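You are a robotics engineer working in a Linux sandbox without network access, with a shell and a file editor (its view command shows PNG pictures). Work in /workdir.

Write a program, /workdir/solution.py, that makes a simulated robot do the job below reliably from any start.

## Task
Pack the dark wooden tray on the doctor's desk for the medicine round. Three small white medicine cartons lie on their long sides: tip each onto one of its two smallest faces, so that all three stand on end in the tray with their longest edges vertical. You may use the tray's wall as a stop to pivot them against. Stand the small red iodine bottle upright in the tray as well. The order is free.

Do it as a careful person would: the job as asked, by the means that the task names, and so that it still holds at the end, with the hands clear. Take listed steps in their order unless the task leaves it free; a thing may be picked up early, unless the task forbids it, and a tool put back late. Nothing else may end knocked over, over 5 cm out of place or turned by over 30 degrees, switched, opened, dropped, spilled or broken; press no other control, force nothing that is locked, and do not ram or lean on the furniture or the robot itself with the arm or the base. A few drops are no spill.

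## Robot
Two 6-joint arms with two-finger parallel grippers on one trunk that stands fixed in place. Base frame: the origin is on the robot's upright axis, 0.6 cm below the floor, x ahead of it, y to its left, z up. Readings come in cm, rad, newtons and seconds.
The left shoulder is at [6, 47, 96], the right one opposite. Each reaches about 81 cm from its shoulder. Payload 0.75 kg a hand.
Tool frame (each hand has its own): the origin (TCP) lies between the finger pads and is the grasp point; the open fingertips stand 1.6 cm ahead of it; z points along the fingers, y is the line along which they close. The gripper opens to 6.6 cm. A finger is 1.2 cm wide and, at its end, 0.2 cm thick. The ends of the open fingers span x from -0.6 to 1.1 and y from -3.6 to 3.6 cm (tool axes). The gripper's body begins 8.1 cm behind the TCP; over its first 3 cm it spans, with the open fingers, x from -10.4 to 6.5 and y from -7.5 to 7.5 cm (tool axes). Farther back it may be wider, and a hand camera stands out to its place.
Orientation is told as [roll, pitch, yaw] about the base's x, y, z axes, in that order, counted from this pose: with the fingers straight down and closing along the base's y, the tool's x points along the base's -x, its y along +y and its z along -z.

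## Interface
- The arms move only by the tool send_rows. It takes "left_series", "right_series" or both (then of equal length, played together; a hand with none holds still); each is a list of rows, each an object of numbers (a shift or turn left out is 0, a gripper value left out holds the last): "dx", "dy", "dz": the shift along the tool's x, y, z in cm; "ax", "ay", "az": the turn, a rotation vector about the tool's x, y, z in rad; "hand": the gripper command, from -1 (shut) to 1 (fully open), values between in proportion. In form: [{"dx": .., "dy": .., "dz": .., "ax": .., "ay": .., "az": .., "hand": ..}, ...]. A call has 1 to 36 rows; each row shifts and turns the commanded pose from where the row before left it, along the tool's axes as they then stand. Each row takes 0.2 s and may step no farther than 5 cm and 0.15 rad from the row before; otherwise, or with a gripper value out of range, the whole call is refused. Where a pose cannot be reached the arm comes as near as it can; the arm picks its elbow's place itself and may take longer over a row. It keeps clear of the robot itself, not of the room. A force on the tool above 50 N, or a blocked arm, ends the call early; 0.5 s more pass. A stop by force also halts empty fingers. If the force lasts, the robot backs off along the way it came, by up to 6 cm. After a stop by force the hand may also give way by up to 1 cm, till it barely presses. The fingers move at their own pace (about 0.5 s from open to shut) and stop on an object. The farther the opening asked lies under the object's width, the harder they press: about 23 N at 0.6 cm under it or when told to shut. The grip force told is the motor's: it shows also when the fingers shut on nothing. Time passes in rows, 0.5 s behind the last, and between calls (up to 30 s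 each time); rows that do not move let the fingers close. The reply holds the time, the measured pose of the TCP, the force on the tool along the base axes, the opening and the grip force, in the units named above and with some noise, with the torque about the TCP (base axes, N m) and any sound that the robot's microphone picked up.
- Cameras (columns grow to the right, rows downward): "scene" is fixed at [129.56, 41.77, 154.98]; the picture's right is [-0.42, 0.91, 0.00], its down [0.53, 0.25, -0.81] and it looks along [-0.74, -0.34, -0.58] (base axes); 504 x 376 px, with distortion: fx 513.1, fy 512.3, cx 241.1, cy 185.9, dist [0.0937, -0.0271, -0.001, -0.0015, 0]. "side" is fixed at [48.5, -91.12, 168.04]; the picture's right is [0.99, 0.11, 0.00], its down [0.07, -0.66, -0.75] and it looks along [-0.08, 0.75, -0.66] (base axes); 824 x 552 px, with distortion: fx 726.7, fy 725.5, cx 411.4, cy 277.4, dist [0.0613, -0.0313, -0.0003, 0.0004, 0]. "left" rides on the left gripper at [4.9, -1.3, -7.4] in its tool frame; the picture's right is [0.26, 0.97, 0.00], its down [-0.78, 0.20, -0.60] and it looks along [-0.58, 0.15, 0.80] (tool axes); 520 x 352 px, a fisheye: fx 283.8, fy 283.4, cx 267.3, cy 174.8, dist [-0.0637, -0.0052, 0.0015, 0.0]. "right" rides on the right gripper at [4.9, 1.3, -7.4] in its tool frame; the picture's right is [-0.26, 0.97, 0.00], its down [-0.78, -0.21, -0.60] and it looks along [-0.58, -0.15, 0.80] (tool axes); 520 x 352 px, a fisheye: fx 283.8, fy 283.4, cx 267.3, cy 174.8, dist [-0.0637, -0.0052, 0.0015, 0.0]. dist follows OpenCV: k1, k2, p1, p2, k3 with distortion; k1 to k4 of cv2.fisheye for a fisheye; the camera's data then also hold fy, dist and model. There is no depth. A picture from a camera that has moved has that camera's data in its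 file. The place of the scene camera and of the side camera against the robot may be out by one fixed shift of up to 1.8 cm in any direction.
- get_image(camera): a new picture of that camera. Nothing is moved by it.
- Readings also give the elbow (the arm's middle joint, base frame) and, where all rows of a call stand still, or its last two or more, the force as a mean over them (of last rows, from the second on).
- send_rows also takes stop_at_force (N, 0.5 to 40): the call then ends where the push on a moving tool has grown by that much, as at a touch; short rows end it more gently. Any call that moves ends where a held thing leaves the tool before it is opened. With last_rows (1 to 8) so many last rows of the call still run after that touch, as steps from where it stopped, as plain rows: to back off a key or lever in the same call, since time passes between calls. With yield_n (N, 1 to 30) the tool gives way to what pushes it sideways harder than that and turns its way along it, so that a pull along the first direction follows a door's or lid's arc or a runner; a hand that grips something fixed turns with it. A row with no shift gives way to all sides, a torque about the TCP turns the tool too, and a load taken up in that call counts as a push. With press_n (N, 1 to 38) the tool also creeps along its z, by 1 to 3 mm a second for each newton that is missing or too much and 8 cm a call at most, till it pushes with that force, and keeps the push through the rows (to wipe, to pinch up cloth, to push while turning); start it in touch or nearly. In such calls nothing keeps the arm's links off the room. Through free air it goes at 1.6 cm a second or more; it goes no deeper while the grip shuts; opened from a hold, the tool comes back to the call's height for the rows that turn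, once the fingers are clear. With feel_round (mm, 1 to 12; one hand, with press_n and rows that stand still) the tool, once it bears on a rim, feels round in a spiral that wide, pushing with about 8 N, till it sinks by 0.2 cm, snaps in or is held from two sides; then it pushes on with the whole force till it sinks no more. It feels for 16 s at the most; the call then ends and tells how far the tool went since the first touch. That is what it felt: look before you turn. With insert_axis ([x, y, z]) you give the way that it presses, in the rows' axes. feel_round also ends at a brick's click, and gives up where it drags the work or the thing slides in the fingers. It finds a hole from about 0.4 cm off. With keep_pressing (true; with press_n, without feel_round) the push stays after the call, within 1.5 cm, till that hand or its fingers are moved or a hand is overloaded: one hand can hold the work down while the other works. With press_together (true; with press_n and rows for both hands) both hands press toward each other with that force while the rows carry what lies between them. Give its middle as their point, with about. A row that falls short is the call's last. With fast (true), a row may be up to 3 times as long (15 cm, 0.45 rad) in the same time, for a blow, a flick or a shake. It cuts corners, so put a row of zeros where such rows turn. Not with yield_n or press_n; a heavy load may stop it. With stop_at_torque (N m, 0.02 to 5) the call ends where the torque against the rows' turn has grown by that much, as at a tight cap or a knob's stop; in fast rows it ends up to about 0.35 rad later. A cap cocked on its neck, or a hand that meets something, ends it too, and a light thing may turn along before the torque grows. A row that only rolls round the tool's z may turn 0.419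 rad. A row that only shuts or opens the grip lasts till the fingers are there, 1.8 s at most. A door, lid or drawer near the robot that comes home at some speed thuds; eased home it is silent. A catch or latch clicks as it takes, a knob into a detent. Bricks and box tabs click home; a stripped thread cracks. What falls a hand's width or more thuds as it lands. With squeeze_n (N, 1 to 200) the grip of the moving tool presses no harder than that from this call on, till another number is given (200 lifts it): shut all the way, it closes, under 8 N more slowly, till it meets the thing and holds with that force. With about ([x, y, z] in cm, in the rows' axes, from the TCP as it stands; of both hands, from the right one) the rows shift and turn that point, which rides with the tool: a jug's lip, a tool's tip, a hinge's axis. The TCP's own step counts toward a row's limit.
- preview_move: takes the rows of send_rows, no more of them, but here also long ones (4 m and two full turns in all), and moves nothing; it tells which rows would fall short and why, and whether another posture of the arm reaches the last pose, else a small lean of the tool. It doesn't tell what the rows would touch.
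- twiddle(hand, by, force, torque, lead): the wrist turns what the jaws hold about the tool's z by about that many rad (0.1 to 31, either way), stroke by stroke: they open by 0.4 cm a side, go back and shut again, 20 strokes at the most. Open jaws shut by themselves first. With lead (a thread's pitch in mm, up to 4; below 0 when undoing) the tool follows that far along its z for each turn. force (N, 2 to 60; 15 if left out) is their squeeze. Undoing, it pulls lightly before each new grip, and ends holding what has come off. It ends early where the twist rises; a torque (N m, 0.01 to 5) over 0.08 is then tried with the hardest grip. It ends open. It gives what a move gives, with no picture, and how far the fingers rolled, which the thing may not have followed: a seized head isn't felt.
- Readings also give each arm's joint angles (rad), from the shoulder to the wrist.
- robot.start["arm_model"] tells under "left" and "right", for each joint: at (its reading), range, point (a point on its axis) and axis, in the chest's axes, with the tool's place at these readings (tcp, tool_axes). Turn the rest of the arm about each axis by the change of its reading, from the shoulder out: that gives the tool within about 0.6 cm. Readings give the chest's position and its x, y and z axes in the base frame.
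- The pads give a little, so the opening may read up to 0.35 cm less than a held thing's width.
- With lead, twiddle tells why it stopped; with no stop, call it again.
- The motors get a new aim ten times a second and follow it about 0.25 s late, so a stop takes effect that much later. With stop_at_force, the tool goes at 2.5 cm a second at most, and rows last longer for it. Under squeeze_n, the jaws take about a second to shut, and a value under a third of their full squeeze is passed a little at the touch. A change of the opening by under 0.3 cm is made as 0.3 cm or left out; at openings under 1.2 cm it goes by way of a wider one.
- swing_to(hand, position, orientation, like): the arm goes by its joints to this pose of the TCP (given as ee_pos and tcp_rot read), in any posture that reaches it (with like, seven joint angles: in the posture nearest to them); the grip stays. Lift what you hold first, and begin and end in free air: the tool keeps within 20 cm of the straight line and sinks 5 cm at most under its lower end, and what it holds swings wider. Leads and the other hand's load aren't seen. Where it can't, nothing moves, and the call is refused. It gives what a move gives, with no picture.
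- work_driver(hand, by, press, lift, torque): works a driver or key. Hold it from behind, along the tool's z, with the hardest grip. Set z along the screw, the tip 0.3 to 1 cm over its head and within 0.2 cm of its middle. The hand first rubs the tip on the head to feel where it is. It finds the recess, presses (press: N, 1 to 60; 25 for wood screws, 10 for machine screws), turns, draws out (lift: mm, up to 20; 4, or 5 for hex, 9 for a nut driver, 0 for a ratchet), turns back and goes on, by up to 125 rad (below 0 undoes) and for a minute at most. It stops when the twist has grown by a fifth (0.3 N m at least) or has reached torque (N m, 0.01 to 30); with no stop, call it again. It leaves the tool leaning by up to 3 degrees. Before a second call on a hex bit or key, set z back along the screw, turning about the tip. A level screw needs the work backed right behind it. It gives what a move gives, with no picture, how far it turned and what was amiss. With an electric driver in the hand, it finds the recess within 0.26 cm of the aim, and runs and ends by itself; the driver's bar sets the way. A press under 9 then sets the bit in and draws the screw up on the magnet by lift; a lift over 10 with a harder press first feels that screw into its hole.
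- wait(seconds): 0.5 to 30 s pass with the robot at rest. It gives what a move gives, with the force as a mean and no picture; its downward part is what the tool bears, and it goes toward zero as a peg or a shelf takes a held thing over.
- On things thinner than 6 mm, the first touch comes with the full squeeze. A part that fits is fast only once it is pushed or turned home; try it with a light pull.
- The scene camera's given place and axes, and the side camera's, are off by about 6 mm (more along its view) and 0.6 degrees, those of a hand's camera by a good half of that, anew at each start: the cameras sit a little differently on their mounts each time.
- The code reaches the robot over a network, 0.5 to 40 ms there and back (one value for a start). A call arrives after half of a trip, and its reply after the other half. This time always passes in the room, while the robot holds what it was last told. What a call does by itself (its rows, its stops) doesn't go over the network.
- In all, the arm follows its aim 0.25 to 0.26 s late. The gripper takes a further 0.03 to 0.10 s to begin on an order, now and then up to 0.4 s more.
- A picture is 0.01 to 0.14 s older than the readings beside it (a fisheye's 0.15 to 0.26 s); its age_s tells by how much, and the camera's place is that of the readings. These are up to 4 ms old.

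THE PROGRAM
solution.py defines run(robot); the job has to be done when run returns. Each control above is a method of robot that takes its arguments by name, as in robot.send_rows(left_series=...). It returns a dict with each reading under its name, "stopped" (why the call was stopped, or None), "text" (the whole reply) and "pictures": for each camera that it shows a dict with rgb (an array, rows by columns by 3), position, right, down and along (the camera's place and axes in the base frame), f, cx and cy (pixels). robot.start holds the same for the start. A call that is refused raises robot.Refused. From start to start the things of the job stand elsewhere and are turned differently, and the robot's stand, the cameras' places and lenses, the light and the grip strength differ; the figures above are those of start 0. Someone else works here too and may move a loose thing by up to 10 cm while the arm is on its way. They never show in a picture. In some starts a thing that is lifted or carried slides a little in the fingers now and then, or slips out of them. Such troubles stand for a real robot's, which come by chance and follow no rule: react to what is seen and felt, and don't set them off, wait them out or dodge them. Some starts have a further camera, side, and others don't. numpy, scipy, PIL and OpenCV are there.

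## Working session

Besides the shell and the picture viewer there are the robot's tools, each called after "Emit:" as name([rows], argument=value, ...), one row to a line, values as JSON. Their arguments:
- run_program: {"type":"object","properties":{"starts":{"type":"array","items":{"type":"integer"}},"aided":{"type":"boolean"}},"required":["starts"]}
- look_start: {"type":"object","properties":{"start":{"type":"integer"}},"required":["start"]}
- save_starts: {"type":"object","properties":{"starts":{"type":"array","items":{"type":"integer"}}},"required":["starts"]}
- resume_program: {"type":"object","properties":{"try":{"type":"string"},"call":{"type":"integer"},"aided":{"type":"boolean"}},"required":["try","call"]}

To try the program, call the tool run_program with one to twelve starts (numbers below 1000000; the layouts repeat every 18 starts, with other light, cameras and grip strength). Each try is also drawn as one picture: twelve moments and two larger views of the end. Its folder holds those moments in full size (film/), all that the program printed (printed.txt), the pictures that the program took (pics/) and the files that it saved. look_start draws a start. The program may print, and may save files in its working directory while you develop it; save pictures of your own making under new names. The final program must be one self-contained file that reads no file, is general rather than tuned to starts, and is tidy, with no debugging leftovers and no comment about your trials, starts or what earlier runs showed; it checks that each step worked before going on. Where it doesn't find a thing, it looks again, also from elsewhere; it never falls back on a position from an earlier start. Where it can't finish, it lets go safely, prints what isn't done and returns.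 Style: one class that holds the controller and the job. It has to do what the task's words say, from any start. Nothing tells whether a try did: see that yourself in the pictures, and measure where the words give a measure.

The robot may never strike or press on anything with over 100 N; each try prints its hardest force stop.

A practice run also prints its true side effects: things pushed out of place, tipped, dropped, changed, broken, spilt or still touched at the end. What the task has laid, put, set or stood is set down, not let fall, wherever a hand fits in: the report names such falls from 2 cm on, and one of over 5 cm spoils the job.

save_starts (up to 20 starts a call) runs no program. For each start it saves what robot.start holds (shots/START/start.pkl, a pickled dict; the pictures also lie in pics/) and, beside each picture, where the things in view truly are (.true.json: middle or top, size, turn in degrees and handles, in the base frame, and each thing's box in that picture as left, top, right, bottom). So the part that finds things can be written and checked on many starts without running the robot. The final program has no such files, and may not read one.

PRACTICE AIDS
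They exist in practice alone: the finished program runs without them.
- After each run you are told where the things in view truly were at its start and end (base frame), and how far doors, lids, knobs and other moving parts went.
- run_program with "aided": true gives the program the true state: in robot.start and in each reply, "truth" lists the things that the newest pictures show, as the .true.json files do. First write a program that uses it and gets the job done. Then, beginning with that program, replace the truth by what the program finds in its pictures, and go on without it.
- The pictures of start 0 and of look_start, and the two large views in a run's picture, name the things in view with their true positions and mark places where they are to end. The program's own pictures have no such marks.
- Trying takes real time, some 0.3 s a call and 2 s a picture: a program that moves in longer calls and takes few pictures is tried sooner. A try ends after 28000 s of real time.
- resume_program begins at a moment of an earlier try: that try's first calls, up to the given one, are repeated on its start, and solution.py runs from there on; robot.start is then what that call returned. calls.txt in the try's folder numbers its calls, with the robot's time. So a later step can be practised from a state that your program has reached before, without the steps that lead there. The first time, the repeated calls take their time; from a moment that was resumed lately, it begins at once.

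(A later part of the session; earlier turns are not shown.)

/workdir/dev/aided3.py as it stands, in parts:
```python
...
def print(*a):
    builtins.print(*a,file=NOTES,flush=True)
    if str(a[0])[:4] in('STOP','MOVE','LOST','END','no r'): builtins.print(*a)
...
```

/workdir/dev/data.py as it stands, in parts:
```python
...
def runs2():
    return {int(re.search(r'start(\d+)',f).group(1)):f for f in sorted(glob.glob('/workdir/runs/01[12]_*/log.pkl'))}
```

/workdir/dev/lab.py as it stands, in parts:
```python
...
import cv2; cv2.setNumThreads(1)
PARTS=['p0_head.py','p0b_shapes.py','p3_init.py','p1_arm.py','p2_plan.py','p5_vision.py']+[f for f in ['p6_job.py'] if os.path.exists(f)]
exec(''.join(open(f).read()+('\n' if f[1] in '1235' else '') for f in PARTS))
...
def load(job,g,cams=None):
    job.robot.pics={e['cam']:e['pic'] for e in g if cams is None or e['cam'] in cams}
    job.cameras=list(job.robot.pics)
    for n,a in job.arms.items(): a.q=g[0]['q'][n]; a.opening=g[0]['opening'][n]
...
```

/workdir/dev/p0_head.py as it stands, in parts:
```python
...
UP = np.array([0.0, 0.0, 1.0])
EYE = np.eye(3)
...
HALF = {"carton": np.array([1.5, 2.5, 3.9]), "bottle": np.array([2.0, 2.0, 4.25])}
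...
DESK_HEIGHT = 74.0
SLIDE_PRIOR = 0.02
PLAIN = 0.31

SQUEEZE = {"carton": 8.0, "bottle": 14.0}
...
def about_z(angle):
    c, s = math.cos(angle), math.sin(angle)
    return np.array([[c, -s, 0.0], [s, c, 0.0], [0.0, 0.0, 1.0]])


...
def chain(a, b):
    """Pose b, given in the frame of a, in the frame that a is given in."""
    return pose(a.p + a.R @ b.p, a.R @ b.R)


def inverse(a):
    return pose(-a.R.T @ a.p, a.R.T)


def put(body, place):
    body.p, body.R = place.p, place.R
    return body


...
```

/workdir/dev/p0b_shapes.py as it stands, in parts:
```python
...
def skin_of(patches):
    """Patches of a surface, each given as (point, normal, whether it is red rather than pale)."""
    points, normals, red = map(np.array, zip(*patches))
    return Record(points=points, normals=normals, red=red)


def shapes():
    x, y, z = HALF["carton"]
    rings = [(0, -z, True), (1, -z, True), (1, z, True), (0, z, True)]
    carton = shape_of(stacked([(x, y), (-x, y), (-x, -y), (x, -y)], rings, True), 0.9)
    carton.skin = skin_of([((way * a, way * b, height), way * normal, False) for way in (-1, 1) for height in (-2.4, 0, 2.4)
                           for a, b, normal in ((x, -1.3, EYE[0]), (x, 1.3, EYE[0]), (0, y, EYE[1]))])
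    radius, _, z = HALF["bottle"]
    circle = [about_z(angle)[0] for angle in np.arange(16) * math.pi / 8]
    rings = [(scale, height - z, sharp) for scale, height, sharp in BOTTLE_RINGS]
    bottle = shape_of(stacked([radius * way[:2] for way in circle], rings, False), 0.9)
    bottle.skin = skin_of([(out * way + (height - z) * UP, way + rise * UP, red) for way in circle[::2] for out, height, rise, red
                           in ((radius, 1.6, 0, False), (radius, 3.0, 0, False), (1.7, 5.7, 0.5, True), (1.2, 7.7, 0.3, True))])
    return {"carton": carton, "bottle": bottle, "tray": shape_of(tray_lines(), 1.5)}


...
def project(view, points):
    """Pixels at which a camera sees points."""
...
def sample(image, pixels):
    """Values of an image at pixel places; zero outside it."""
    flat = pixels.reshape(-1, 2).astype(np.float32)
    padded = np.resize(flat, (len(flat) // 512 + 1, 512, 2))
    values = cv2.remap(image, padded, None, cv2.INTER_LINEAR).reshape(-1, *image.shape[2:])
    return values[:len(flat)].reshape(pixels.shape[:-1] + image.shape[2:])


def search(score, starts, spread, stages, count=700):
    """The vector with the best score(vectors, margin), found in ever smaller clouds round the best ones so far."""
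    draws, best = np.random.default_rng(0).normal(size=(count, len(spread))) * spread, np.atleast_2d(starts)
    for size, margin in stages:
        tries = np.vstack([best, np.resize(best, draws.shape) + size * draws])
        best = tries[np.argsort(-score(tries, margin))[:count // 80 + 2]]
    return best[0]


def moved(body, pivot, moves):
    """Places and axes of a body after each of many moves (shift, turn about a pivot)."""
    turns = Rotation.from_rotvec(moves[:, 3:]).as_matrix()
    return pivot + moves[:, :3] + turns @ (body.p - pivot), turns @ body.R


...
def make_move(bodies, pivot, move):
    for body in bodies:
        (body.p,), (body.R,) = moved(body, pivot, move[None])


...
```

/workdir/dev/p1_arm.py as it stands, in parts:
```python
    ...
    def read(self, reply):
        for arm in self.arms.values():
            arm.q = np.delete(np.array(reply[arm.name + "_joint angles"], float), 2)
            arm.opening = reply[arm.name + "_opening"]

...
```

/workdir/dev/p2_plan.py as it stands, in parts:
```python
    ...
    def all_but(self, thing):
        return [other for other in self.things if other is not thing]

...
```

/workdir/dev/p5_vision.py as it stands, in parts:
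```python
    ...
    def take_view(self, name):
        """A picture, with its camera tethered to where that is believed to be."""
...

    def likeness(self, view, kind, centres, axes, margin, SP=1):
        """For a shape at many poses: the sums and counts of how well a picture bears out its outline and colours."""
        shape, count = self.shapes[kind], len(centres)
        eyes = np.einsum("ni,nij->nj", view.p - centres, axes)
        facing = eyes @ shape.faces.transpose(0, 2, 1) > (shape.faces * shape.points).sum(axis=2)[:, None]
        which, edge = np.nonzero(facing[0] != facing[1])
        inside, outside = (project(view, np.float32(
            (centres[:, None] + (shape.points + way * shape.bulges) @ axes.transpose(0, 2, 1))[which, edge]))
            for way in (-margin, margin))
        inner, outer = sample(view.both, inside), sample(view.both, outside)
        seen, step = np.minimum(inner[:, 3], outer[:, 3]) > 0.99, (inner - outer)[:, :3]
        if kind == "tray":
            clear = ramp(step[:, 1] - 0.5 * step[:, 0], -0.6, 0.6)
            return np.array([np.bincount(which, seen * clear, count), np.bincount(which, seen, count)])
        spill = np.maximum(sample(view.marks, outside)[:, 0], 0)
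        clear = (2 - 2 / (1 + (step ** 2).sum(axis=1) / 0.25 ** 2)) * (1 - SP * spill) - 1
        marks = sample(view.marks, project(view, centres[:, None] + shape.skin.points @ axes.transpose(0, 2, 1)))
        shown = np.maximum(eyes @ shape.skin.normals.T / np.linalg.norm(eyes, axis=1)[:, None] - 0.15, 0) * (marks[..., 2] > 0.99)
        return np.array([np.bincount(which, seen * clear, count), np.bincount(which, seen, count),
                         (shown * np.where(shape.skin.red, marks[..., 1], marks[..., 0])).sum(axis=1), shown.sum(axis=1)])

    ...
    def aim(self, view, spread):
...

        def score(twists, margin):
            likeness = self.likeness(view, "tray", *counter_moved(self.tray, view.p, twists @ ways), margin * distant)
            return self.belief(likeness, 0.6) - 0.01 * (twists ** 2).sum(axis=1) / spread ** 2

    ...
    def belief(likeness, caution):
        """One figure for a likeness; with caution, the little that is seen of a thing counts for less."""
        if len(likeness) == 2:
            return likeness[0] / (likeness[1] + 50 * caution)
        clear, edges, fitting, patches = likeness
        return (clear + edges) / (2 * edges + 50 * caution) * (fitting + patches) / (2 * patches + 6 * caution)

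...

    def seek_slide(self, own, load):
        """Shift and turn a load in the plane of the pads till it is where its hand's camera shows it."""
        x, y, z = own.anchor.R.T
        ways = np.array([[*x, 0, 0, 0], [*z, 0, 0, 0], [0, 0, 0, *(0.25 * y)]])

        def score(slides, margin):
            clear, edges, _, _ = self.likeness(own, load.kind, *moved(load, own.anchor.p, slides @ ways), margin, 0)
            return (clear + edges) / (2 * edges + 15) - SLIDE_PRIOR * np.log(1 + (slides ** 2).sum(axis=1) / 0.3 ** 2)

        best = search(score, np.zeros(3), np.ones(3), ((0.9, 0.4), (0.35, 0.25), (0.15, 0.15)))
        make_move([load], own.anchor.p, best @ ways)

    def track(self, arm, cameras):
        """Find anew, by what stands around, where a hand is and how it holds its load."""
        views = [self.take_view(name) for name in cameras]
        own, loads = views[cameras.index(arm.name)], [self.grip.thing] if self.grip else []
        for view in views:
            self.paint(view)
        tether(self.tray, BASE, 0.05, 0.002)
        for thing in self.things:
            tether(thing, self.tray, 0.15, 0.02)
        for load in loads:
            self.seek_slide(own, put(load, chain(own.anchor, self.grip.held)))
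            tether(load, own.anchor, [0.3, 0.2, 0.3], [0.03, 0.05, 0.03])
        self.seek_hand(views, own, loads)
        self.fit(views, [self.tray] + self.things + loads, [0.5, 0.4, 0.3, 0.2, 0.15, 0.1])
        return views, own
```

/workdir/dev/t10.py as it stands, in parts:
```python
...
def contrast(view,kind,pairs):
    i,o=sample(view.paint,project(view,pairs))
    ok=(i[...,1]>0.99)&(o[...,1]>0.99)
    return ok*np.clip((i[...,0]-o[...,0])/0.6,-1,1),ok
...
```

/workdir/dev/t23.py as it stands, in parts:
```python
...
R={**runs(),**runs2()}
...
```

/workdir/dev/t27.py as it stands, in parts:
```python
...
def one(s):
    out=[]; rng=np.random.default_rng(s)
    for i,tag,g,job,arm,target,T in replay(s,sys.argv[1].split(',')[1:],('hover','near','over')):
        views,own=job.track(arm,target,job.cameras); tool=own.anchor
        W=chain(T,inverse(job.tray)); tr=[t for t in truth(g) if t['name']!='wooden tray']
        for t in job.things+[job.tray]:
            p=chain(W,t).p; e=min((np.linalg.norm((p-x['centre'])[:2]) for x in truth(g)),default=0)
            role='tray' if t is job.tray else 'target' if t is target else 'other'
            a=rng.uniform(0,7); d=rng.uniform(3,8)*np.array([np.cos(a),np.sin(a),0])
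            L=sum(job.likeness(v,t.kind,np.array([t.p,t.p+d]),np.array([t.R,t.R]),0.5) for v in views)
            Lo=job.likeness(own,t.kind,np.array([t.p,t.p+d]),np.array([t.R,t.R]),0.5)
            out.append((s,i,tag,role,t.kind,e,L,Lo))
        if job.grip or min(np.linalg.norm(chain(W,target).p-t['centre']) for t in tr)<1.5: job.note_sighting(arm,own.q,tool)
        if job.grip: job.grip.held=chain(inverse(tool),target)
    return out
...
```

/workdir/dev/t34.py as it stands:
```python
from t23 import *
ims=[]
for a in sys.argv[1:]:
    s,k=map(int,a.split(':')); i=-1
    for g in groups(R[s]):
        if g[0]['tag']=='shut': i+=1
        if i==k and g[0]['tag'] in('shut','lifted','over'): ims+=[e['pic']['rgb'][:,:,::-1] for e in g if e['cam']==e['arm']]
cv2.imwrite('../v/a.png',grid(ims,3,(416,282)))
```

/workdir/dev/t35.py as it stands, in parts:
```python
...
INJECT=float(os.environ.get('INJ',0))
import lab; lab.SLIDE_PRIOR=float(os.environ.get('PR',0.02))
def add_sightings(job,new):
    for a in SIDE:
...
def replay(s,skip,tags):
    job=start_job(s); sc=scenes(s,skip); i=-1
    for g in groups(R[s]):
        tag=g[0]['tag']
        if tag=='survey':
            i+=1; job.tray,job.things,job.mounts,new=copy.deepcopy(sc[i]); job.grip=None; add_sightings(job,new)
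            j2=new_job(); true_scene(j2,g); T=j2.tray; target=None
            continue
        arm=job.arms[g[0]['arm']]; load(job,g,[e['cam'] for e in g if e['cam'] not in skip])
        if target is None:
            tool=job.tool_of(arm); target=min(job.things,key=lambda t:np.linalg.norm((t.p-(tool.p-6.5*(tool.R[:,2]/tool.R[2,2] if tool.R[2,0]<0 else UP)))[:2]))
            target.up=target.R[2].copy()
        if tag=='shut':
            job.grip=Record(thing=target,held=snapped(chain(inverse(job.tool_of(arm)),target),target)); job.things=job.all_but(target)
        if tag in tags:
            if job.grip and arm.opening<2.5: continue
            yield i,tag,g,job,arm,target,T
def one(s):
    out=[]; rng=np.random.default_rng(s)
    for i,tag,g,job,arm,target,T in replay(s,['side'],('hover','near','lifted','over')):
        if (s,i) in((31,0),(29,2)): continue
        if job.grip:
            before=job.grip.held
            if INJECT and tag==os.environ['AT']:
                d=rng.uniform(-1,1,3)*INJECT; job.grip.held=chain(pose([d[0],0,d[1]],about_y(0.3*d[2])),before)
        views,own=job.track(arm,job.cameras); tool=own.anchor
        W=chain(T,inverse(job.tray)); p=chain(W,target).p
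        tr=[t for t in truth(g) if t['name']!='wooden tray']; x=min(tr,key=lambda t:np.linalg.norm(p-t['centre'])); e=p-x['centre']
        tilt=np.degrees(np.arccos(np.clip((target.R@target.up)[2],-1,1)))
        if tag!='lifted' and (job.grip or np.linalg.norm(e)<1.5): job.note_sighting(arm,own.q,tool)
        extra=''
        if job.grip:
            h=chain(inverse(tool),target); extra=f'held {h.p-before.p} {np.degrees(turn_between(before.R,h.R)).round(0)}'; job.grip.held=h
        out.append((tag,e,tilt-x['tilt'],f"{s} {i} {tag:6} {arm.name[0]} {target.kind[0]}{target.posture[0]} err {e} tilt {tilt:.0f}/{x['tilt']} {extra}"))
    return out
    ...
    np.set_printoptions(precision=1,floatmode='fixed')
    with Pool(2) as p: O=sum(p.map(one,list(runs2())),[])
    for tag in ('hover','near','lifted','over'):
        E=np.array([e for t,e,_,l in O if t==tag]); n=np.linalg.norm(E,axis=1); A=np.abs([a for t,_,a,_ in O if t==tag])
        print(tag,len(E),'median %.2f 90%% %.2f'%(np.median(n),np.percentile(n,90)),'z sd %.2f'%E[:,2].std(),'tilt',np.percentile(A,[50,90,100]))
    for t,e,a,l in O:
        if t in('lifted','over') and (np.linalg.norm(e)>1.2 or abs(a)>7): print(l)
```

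```bash
cd /workdir/dev && python - <<'EOF'
s=open('p5_vision.py').read()
s=s.replace(", margin, SP=1):",", margin):").replace("(1 - SP * spill)","(1 - spill)")
s=s.replace('''            clear, edges, _, _ = self.likeness(own, load.kind, *moved(load, own.anchor.p, slides @ ways), margin, 0)
            return (clear + edges) / (2 * edges + 15) - SLIDE''','''            likeness = self.likeness(own, load.kind, *moved(load, own.anchor.p, slides @ ways), margin)
            return self.belief(likeness, 0.3) - SLIDE''')
s=s.replace("            self.seek_slide(own, put(load, chain(own.anchor, self.grip.held)))\n","            put(load, chain(own.anchor, self.grip.held))\n            if len(views) == 1:\n                self.seek_slide(own, load)\n")
open('p5_vision.py','w').write(s)
s=open('t35.py').read()
s=s.replace("""    for t,e,a,l in O:
        if t in('lifted','over') and (np.linalg.norm(e)>1.2 or abs(a)>7): print(l)""","""    bad=[l for t,e,a,l in sorted(O,key=lambda o:-abs(o[2])) if t in('over',) and (np.linalg.norm(e)>1.2 or abs(a)>7)]
    print(len(bad),*bad[:6],sep='\\n')""").replace("('hover','near','lifted','over'):\n        E","('lifted','over'):\n        E").replace("((31,0),(29,2))","((31,0),(29,2),(29,4))")
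open('t35.py','w').write(s)
EOF
python t35.py; INJ=1.5 AT=lifted python t35.py
```

```text
lifted 52 median 0.55 90% 1.42 z sd 0.54 tilt [ 1.9  9.5 31.7]
over 52 median 0.40 90% 1.15 z sd 0.39 tilt [ 1.4  6.0 35.9]
9
29 1 over   r cs err [-0.9  0.1 -0.6] tilt 55/91 held [-0.0  0.1  0.3] [ 0.0 -1.0  0.0]
32 2 over   r cs err [-0.8  1.0  0.2] tilt 66/90 held [-0.2 -0.1 -0.4] [ 0.0 -2.0  1.0]
28 3 over   r cs err [-0.1  0.0 -0.1] tilt 72/90 held [0.1 0.1 0.4] [ 1.0 -2.0  0.0]
26 2 over   r cs err [0.2 0.4 0.0] tilt 109/91 held [-0.0 -0.1  0.1] [-1.0  2.0  0.0]
23 0 over   l cs err [-0.6 -0.2 -0.2] tilt 77/90 held [-0.2  0.0 -0.0] [ 0.0 -3.0  0.0]
30 3 over   r cs err [0.4 0.6 1.6] tilt 95/89 held [ 0.1 -0.2 -0.1] [-1.0  2.0  1.0]
lifted 52 median 0.99 90% 2.22 z sd 0.76 tilt [ 9.7 23.5 43.1]
over 52 median 0.56 90% 1.30 z sd 0.52 tilt [ 7.8 23.7 43.2]
29
25 1 over   l be err [ 1.7 -1.3  1.4] tilt 43/0 held [ 0.1 -0.1  0.1] [1.0 1.0 0.0]
33 3 over   r cs err [-0.9 -0.2  0.0] tilt 122/90 held [0.3 0.0 0.0] [-0.0 -1.0  0.0]
28 3 over   r cs err [-0.3 -0.0  0.2] tilt 58/90 held [0.2 0.1 0.4] [-0.0 -0.0  0.0]
30 0 over   r cs err [ 2.0  1.4 -0.5] tilt 119/88 held [-0.2  0.0  0.3] [ 0.0  0.0 -0.0]
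32 2 over   r cs err [ 1.3 -0.2 -0.2] tilt 63/90 held [-0.1 -0.1  0.2] [ 0.0 -0.0 -0.0]
23 0 over   l cs err [-0.2 -0.3  0.2] tilt 114/90 held [-0.0 -0.1 -0.1] [-1.0 -0.0  0.0]
```

```bash
cd /workdir/dev && python - <<'EOF'
s=open('p0b_shapes.py').read()
s=s.replace('''    radius, _, z = HALF["bottle"]
''','''    carton.print = skin_of([((way * a, way * b, height), way * normal, False)
                            for way in (-1, 1) for height in np.linspace(0.3 - z, z - 0.3, 45) for across in np.linspace(-1, 1, 13)
                            for a, b, normal in ((x, across * (y - 0.4), EYE[0]), (across * (x - 0.4), y, EYE[1]))])
    radius, _, z = HALF["bottle"]
''')
s=s.replace('''    return {"carton": carton''','''    bottle.print = skin_of([(radius * about_z(angle)[0] + height * UP, about_z(angle)[0], False)
                            for angle in np.arange(64) * math.pi / 32 for height in np.linspace(0.3 - z, 0.8, 30)])
    return {"carton": carton''')
open('p0b_shapes.py','w').write(s)
s=open('p5_vision.py').read()
i=s.index("    def seek_slide("); j=s.index("    def track(")
s=s[:i]+'''    def seek_slide(self, own, load):
        """Shift and turn a load in the plane of the pads till its print lies as the hand's camera shows it."""
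        first, held = self.grip.first_look
        shape, was = self.shapes[load.kind].print, chain(first.anchor, held)
        eyes = (first.p - was.p) @ was.R - shape.points
        before = project(first, was.p + shape.points @ was.R.T)
        shown = ((eyes * shape.normals).sum(axis=1) > 0.4 * np.linalg.norm(eyes, axis=1)) & (sample(first.free, before) > 0.99)
        x, y, z = own.anchor.R.T
        ways = np.array([[*x, 0, 0, 0], [*z, 0, 0, 0], [0, 0, 0, *(0.25 * y)]])

        def score(slides, blur):
            places, axes = moved(load, own.anchor.p, slides @ ways)
            now = project(own, np.float32(places[:, None] + shape.points[shown] @ axes.transpose(0, 2, 1)))
            a, b = sample(pattern(first, blur), before[shown]), sample(pattern(own, blur), now)
            alike = b @ a / np.sqrt((a @ a) * (b * b).sum(axis=1) + 1e-6)
            return alike - SLIDE_PRIOR * np.log(1 + (slides ** 2).sum(axis=1) / 0.3 ** 2)

        best = search(score, np.zeros(3), np.ones(3), STAGES, 1200)
        self.scores = score(np.array([0 * best, best]), STAGES[-1][1])
        make_move([load], own.anchor.p, best @ ways)

'''+s[j:]
s=s.replace("            put(load, chain(own.anchor, self.grip.held))\n            if len(views) == 1:\n                self.seek_slide(own, load)\n","            self.seek_slide(own, put(load, chain(own.anchor, self.grip.held)))\n")
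open('p5_vision.py','w').write(s)
s=open('p0b_shapes.py').read()
s=s.replace('''def search(''','''def pattern(view, blur):
    """The details of about this size in a picture, all brought to much the same contrast."""
    light = view.colour[..., 0]
    detail = cv2.GaussianBlur(light, (0, 0), blur) - cv2.GaussianBlur(light, (0, 0), 2 * blur)
    return detail / np.sqrt(cv2.GaussianBlur(detail ** 2, (0, 0), 2 * blur) + 0.02 ** 2)


def search(''')
open('p0b_shapes.py','w').write(s)
open('p0_head.py','a').write('')
s=open('p0_head.py').read().replace("SLIDE_PRIOR = 0.02\n","SLIDE_PRIOR = 0.02\nSTAGES = ((0.9, 6), (0.35, 4), (0.15, 3), (0.07, 2))\n"); open('p0_head.py','w').write(s)
s=open('t35.py').read()
s=s.replace("job.things=job.all_but(target)\n","job.things=job.all_but(target); job.grip.first_look=job.take_view(arm.name),job.grip.held\n")
s=s.replace("('hover','near','lifted','over')):","('hover','near','over')):").replace("for tag in ('lifted','over'):","for tag in ('over',):").replace(".round(0)}';",".round(0)} ncc {(100*job.scores).round()}';")
s=s.replace("abs(a)>7)]","abs(a)>7 or (s_:=l[:4]) in('21 3','26 2'))]")
open('t35.py','w').write(s)
EOF
time python t35.py; INJ=1.5 AT=over python t35.py
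```

```text
over 52 median 0.43 90% 0.91 z sd 0.43 tilt [ 0.9  5.2 38.6]
6
21 3 over   l cs err [0.2 0.8 2.1] tilt 140/101 held [-3.4 -0.0 -0.1] [  0.0 -55.0  -0.0] ncc [2.0 9.0]
29 1 over   r cs err [ 0.4 -0.5 -0.8] tilt 81/91 held [ 0.5  0.2 -0.1] [ 1.0 10.0  1.0] ncc [-18.0  40.0]
25 4 over   r cs err [-0.5  0.6  1.0] tilt 96/89 held [-0.6 -0.1  0.3] [-0.0 -7.0 -1.0] ncc [35.0 40.0]
26 2 over   r cs err [ 0.2  0.2 -0.2] tilt 85/91 held [-0.4 -0.0  0.9] [0.0 6.0 2.0] ncc [12.0 43.0]
30 0 over   r cs err [0.7 2.2 0.1] tilt 85/88 held [-0.0 -0.0  0.0] [-0.0  3.0 -1.0] ncc [39.0 81.0]
31 1 over   r cs err [ 0.1  1.3 -0.0] tilt 91/89 held [-0.4 -0.1  0.0] [-1.0 -2.0  0.0] ncc [ 9.0 64.0]
over 52 median 0.40 90% 1.20 z sd 0.35 tilt [ 1.1  4.6 13.8]
9
20 2 over   l cs err [-0.2 -0.2 -0.3] tilt 75/89 held [0.7 0.1 0.5] [ 0.0 10.0 -1.0] ncc [-11.0  42.0]
29 1 over   r cs err [ 0.5 -0.6 -0.8] tilt 80/91 held [ 0.6  0.2 -0.2] [ 1.0 11.0  1.0] ncc [ 4.0 34.0]
25 0 over   r cs err [-0.2 -0.8  0.9] tilt 97/89 held [-0.1  0.0 -1.1] [ 0.0 -8.0  1.0] ncc [ 5.0 39.0]
25 4 over   r cs err [-0.5  0.6  1.0] tilt 96/89 held [-0.6 -0.1  0.2] [-0.0 -7.0 -1.0] ncc [-3.0 38.0]
26 2 over   r cs err [ 0.2  0.2 -0.1] tilt 87/91 held [-0.5 -0.0  0.9] [0.0 4.0 2.0] ncc [ 3.0 41.0]
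30 0 over   r cs err [0.7 2.2 0.1] tilt 85/88 held [-0.0 -0.0  0.0] [-0.0  3.0 -1.0] ncc [ 3.0 74.0]
real	0m33.183s
user	0m55.830s
sys	0m2.394s
```

```bash
cd /workdir/dev && python t34.py 29:1 25:4 31:1 30:0 2>&1 | tail -1
```

```text
(no output)
```

View /workdir/v/a.png

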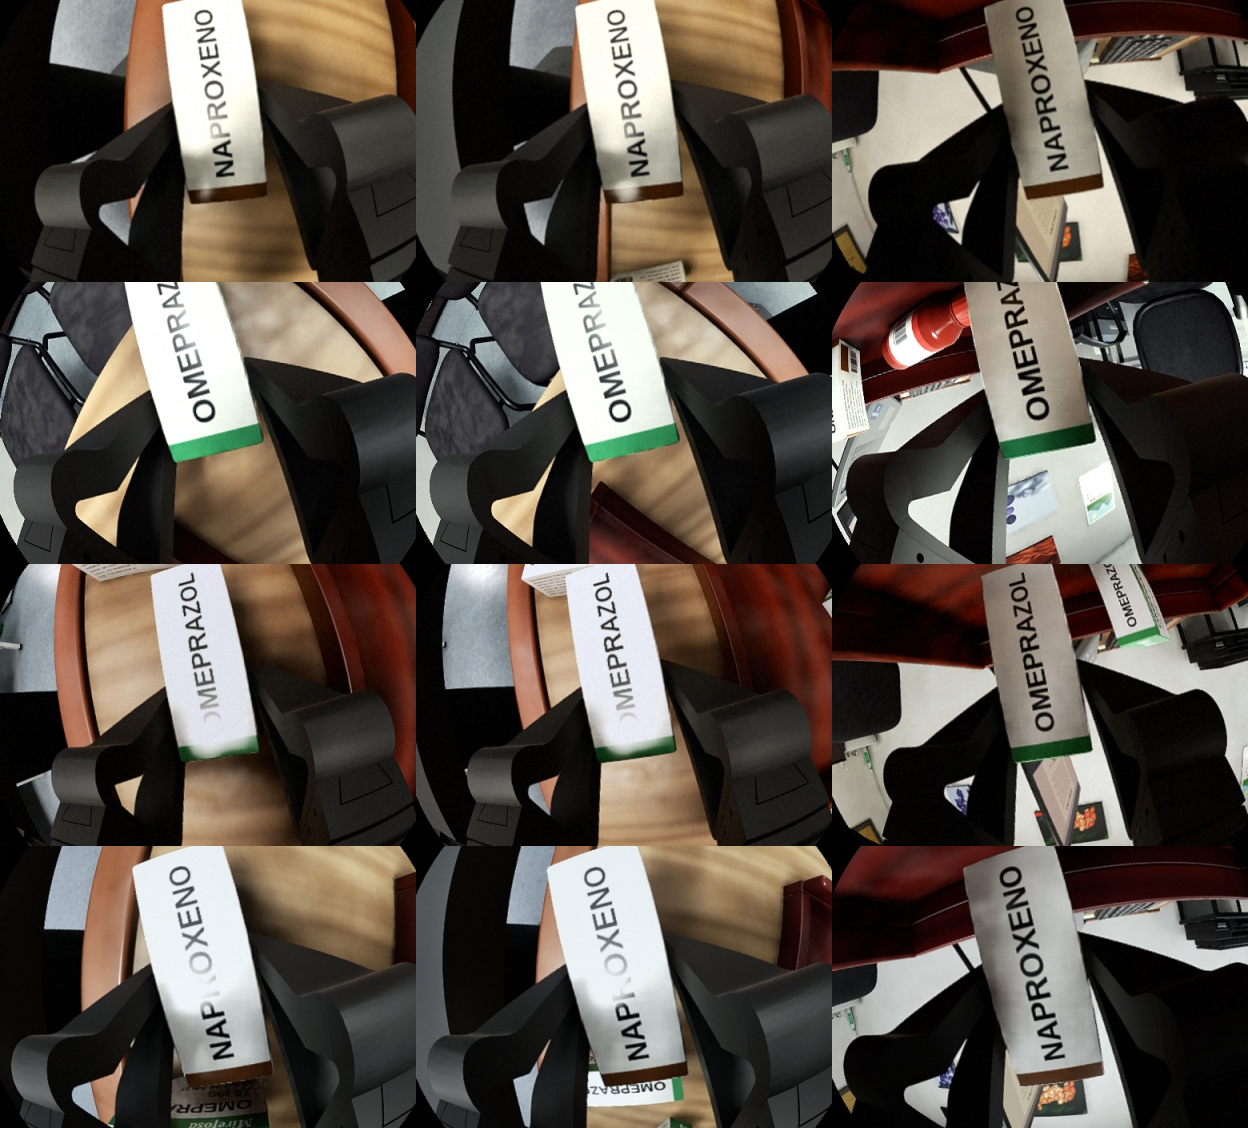

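```bash
cd /workdir/dev && python - <<'EOF'
s=open('p5_vision.py').read()
s=s.replace('''        x, y, z = own.anchor.R.T
        ways = np.array([[*x, 0, 0, 0], [*z, 0, 0, 0], [0, 0, 0, *(0.25 * y)]])
''','''        ways = np.kron(np.eye(2), own.anchor.R.T) * np.c_[[1, 0.25, 1, 0.06, 0.25, 0.08]]
''').replace("best = search(score, np.zeros(3), np.ones(3), STAGES, 1200)","best = search(score, np.zeros(6), np.ones(6), STAGES, 1200)")
open('p5_vision.py','w').write(s)
s=open('p0_head.py').read().replace("SLIDE_PRIOR = 0.02\nSTAGES = ((0.9, 6), (0.35, 4), (0.15, 3), (0.07, 2))","SLIDE_PRIOR = 0.03\nSTAGES = ((0.8, 7), (0.4, 5), (0.25, 4), (0.15, 3), (0.07, 2))"); open('p0_head.py','w').write(s)
s=open('t35.py').read()
s=s.replace("import lab; lab.SLIDE_PRIOR=float(os.environ.get('PR',0.02))\n","")
s=s.replace("        if tag in tags:","""        if tag=='lifted' and os.environ.get('MID') and arm.opening>2.5:
            own=job.take_view(arm.name); job.seek_slide(own,put(target,chain(own.anchor,job.grip.held))); job.grip.held=chain(inverse(own.anchor),target); job.grip.first_look=own,job.grip.held
        if tag in tags:""")
s=s.replace("(s_:=l[:4]) in('21 3','26 2')","l[:4] in('21 3','26 2','15 2','3 3 ')").replace("list(runs2())","list(runs2())+[3,15]").replace("if (s,i) in","if s<20 and (s,i) not in((15,2),(3,3)) or (s,i) in")
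open('t35.py','w').write(s)
EOF
time python t35.py; MID=1 python t35.py; INJ=1.5 AT=over python t35.py
```

```text
over 54 median 0.43 90% 0.83 z sd 0.33 tilt [ 0.8  2.5 10.3]
7
15 2 over   r cs err [ 0.3 -0.4 -0.6] tilt 105/115 held [-0.5 -0.3  1.7] [  1.0 -15.0   2.0] ncc [-5.0 49.0]
3 3 over   l cf err [ 1.1 -0.9 -1.4] tilt 94/87 held [-1.4 -0.1  0.9] [-0.0 -6.0 -9.0] ncc [ 7.0 74.0]
21 3 over   l cs err [ 0.6  0.2 -0.3] tilt 97/101 held [-1.2  0.1  1.2] [  5.0 -11.0  -5.0] ncc [ 1.0 74.0]
30 0 over   r cs err [0.7 2.1 0.1] tilt 86/88 held [-0.0 -0.1  0.0] [-0.0  3.0 -0.0] ncc [39.0 90.0]
31 1 over   r cs err [ 0.1  1.3 -0.1] tilt 90/89 held [-0.4 -0.1 -0.0] [-1.0 -1.0  0.0] ncc [ 9.0 76.0]
25 4 over   r cs err [-0.9  0.5  1.0] tilt 89/89 held [-0.1 -0.0 -0.1] [2.0 0.0 2.0] ncc [33.0 89.0]
over 54 median 0.42 90% 0.77 z sd 0.32 tilt [0.9 2.0 7.1]
5
3 3 over   l cf err [ 1.2 -1.0 -1.4] tilt 94/87 held [ 0.1  0.0 -0.3] [-1.0 -1.0  1.0] ncc [63.0 83.0]
30 0 over   r cs err [0.7 2.1 0.1] tilt 85/88 held [ 0.0 -0.1  0.0] [-0.0  2.0 -1.0] ncc [-12.0  89.0]
21 3 over   l cs err [ 0.4  0.2 -0.4] tilt 100/101 held [-0.1  0.2  0.2] [-1.0  2.0  3.0] ncc [52.0 80.0]
15 2 over   r cs err [-0.0 -0.0 -0.3] tilt 114/115 held [-0.1 -0.2  0.1] [0.0 1.0 1.0] ncc [72.0 86.0]
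26 2 over   r cs err [ 0.2  0.1 -0.2] tilt 92/91 held [ 0.0  0.1 -0.0] [-1.0 -0.0  3.0] ncc [56.0 91.0]
over 54 median 0.46 90% 1.01 z sd 0.48 tilt [ 1.4  2.9 13.2]
8
22 4 over   r cs err [-0.5  0.8  0.4] tilt 104/91 held [-0.4  0.1 -0.3] [ -2.0 -12.0  -4.0] ncc [-4.0 45.0]
32 2 over   r cs err [-0.4  0.7 -2.4] tilt 79/90 held [ 2.3 -0.0  0.2] [ 1.0 14.0  1.0] ncc [18.0 31.0]
15 2 over   r cs err [ 0.3 -0.4 -0.6] tilt 105/115 held [-0.5 -0.3  1.7] [  2.0 -15.0   2.0] ncc [23.0 55.0]
3 3 over   l cf err [ 1.2 -1.1 -1.6] tilt 95/87 held [-1.3 -0.2  1.1] [ 4.0 -6.0 -5.0] ncc [ 3.0 72.0]
21 3 over   l cs err [ 0.4  0.1 -0.3] tilt 99/101 held [-1.1  0.0  1.0] [  4.0 -13.0  -5.0] ncc [ 2.0 65.0]
30 0 over   r cs err [0.7 2.2 0.1] tilt 86/88 held [-0.0 -0.0  0.0] [-1.0  2.0 -1.0] ncc [ 3.0 80.0]
real	0m30.656s
user	0m54.917s
sys	0m2.844s
```

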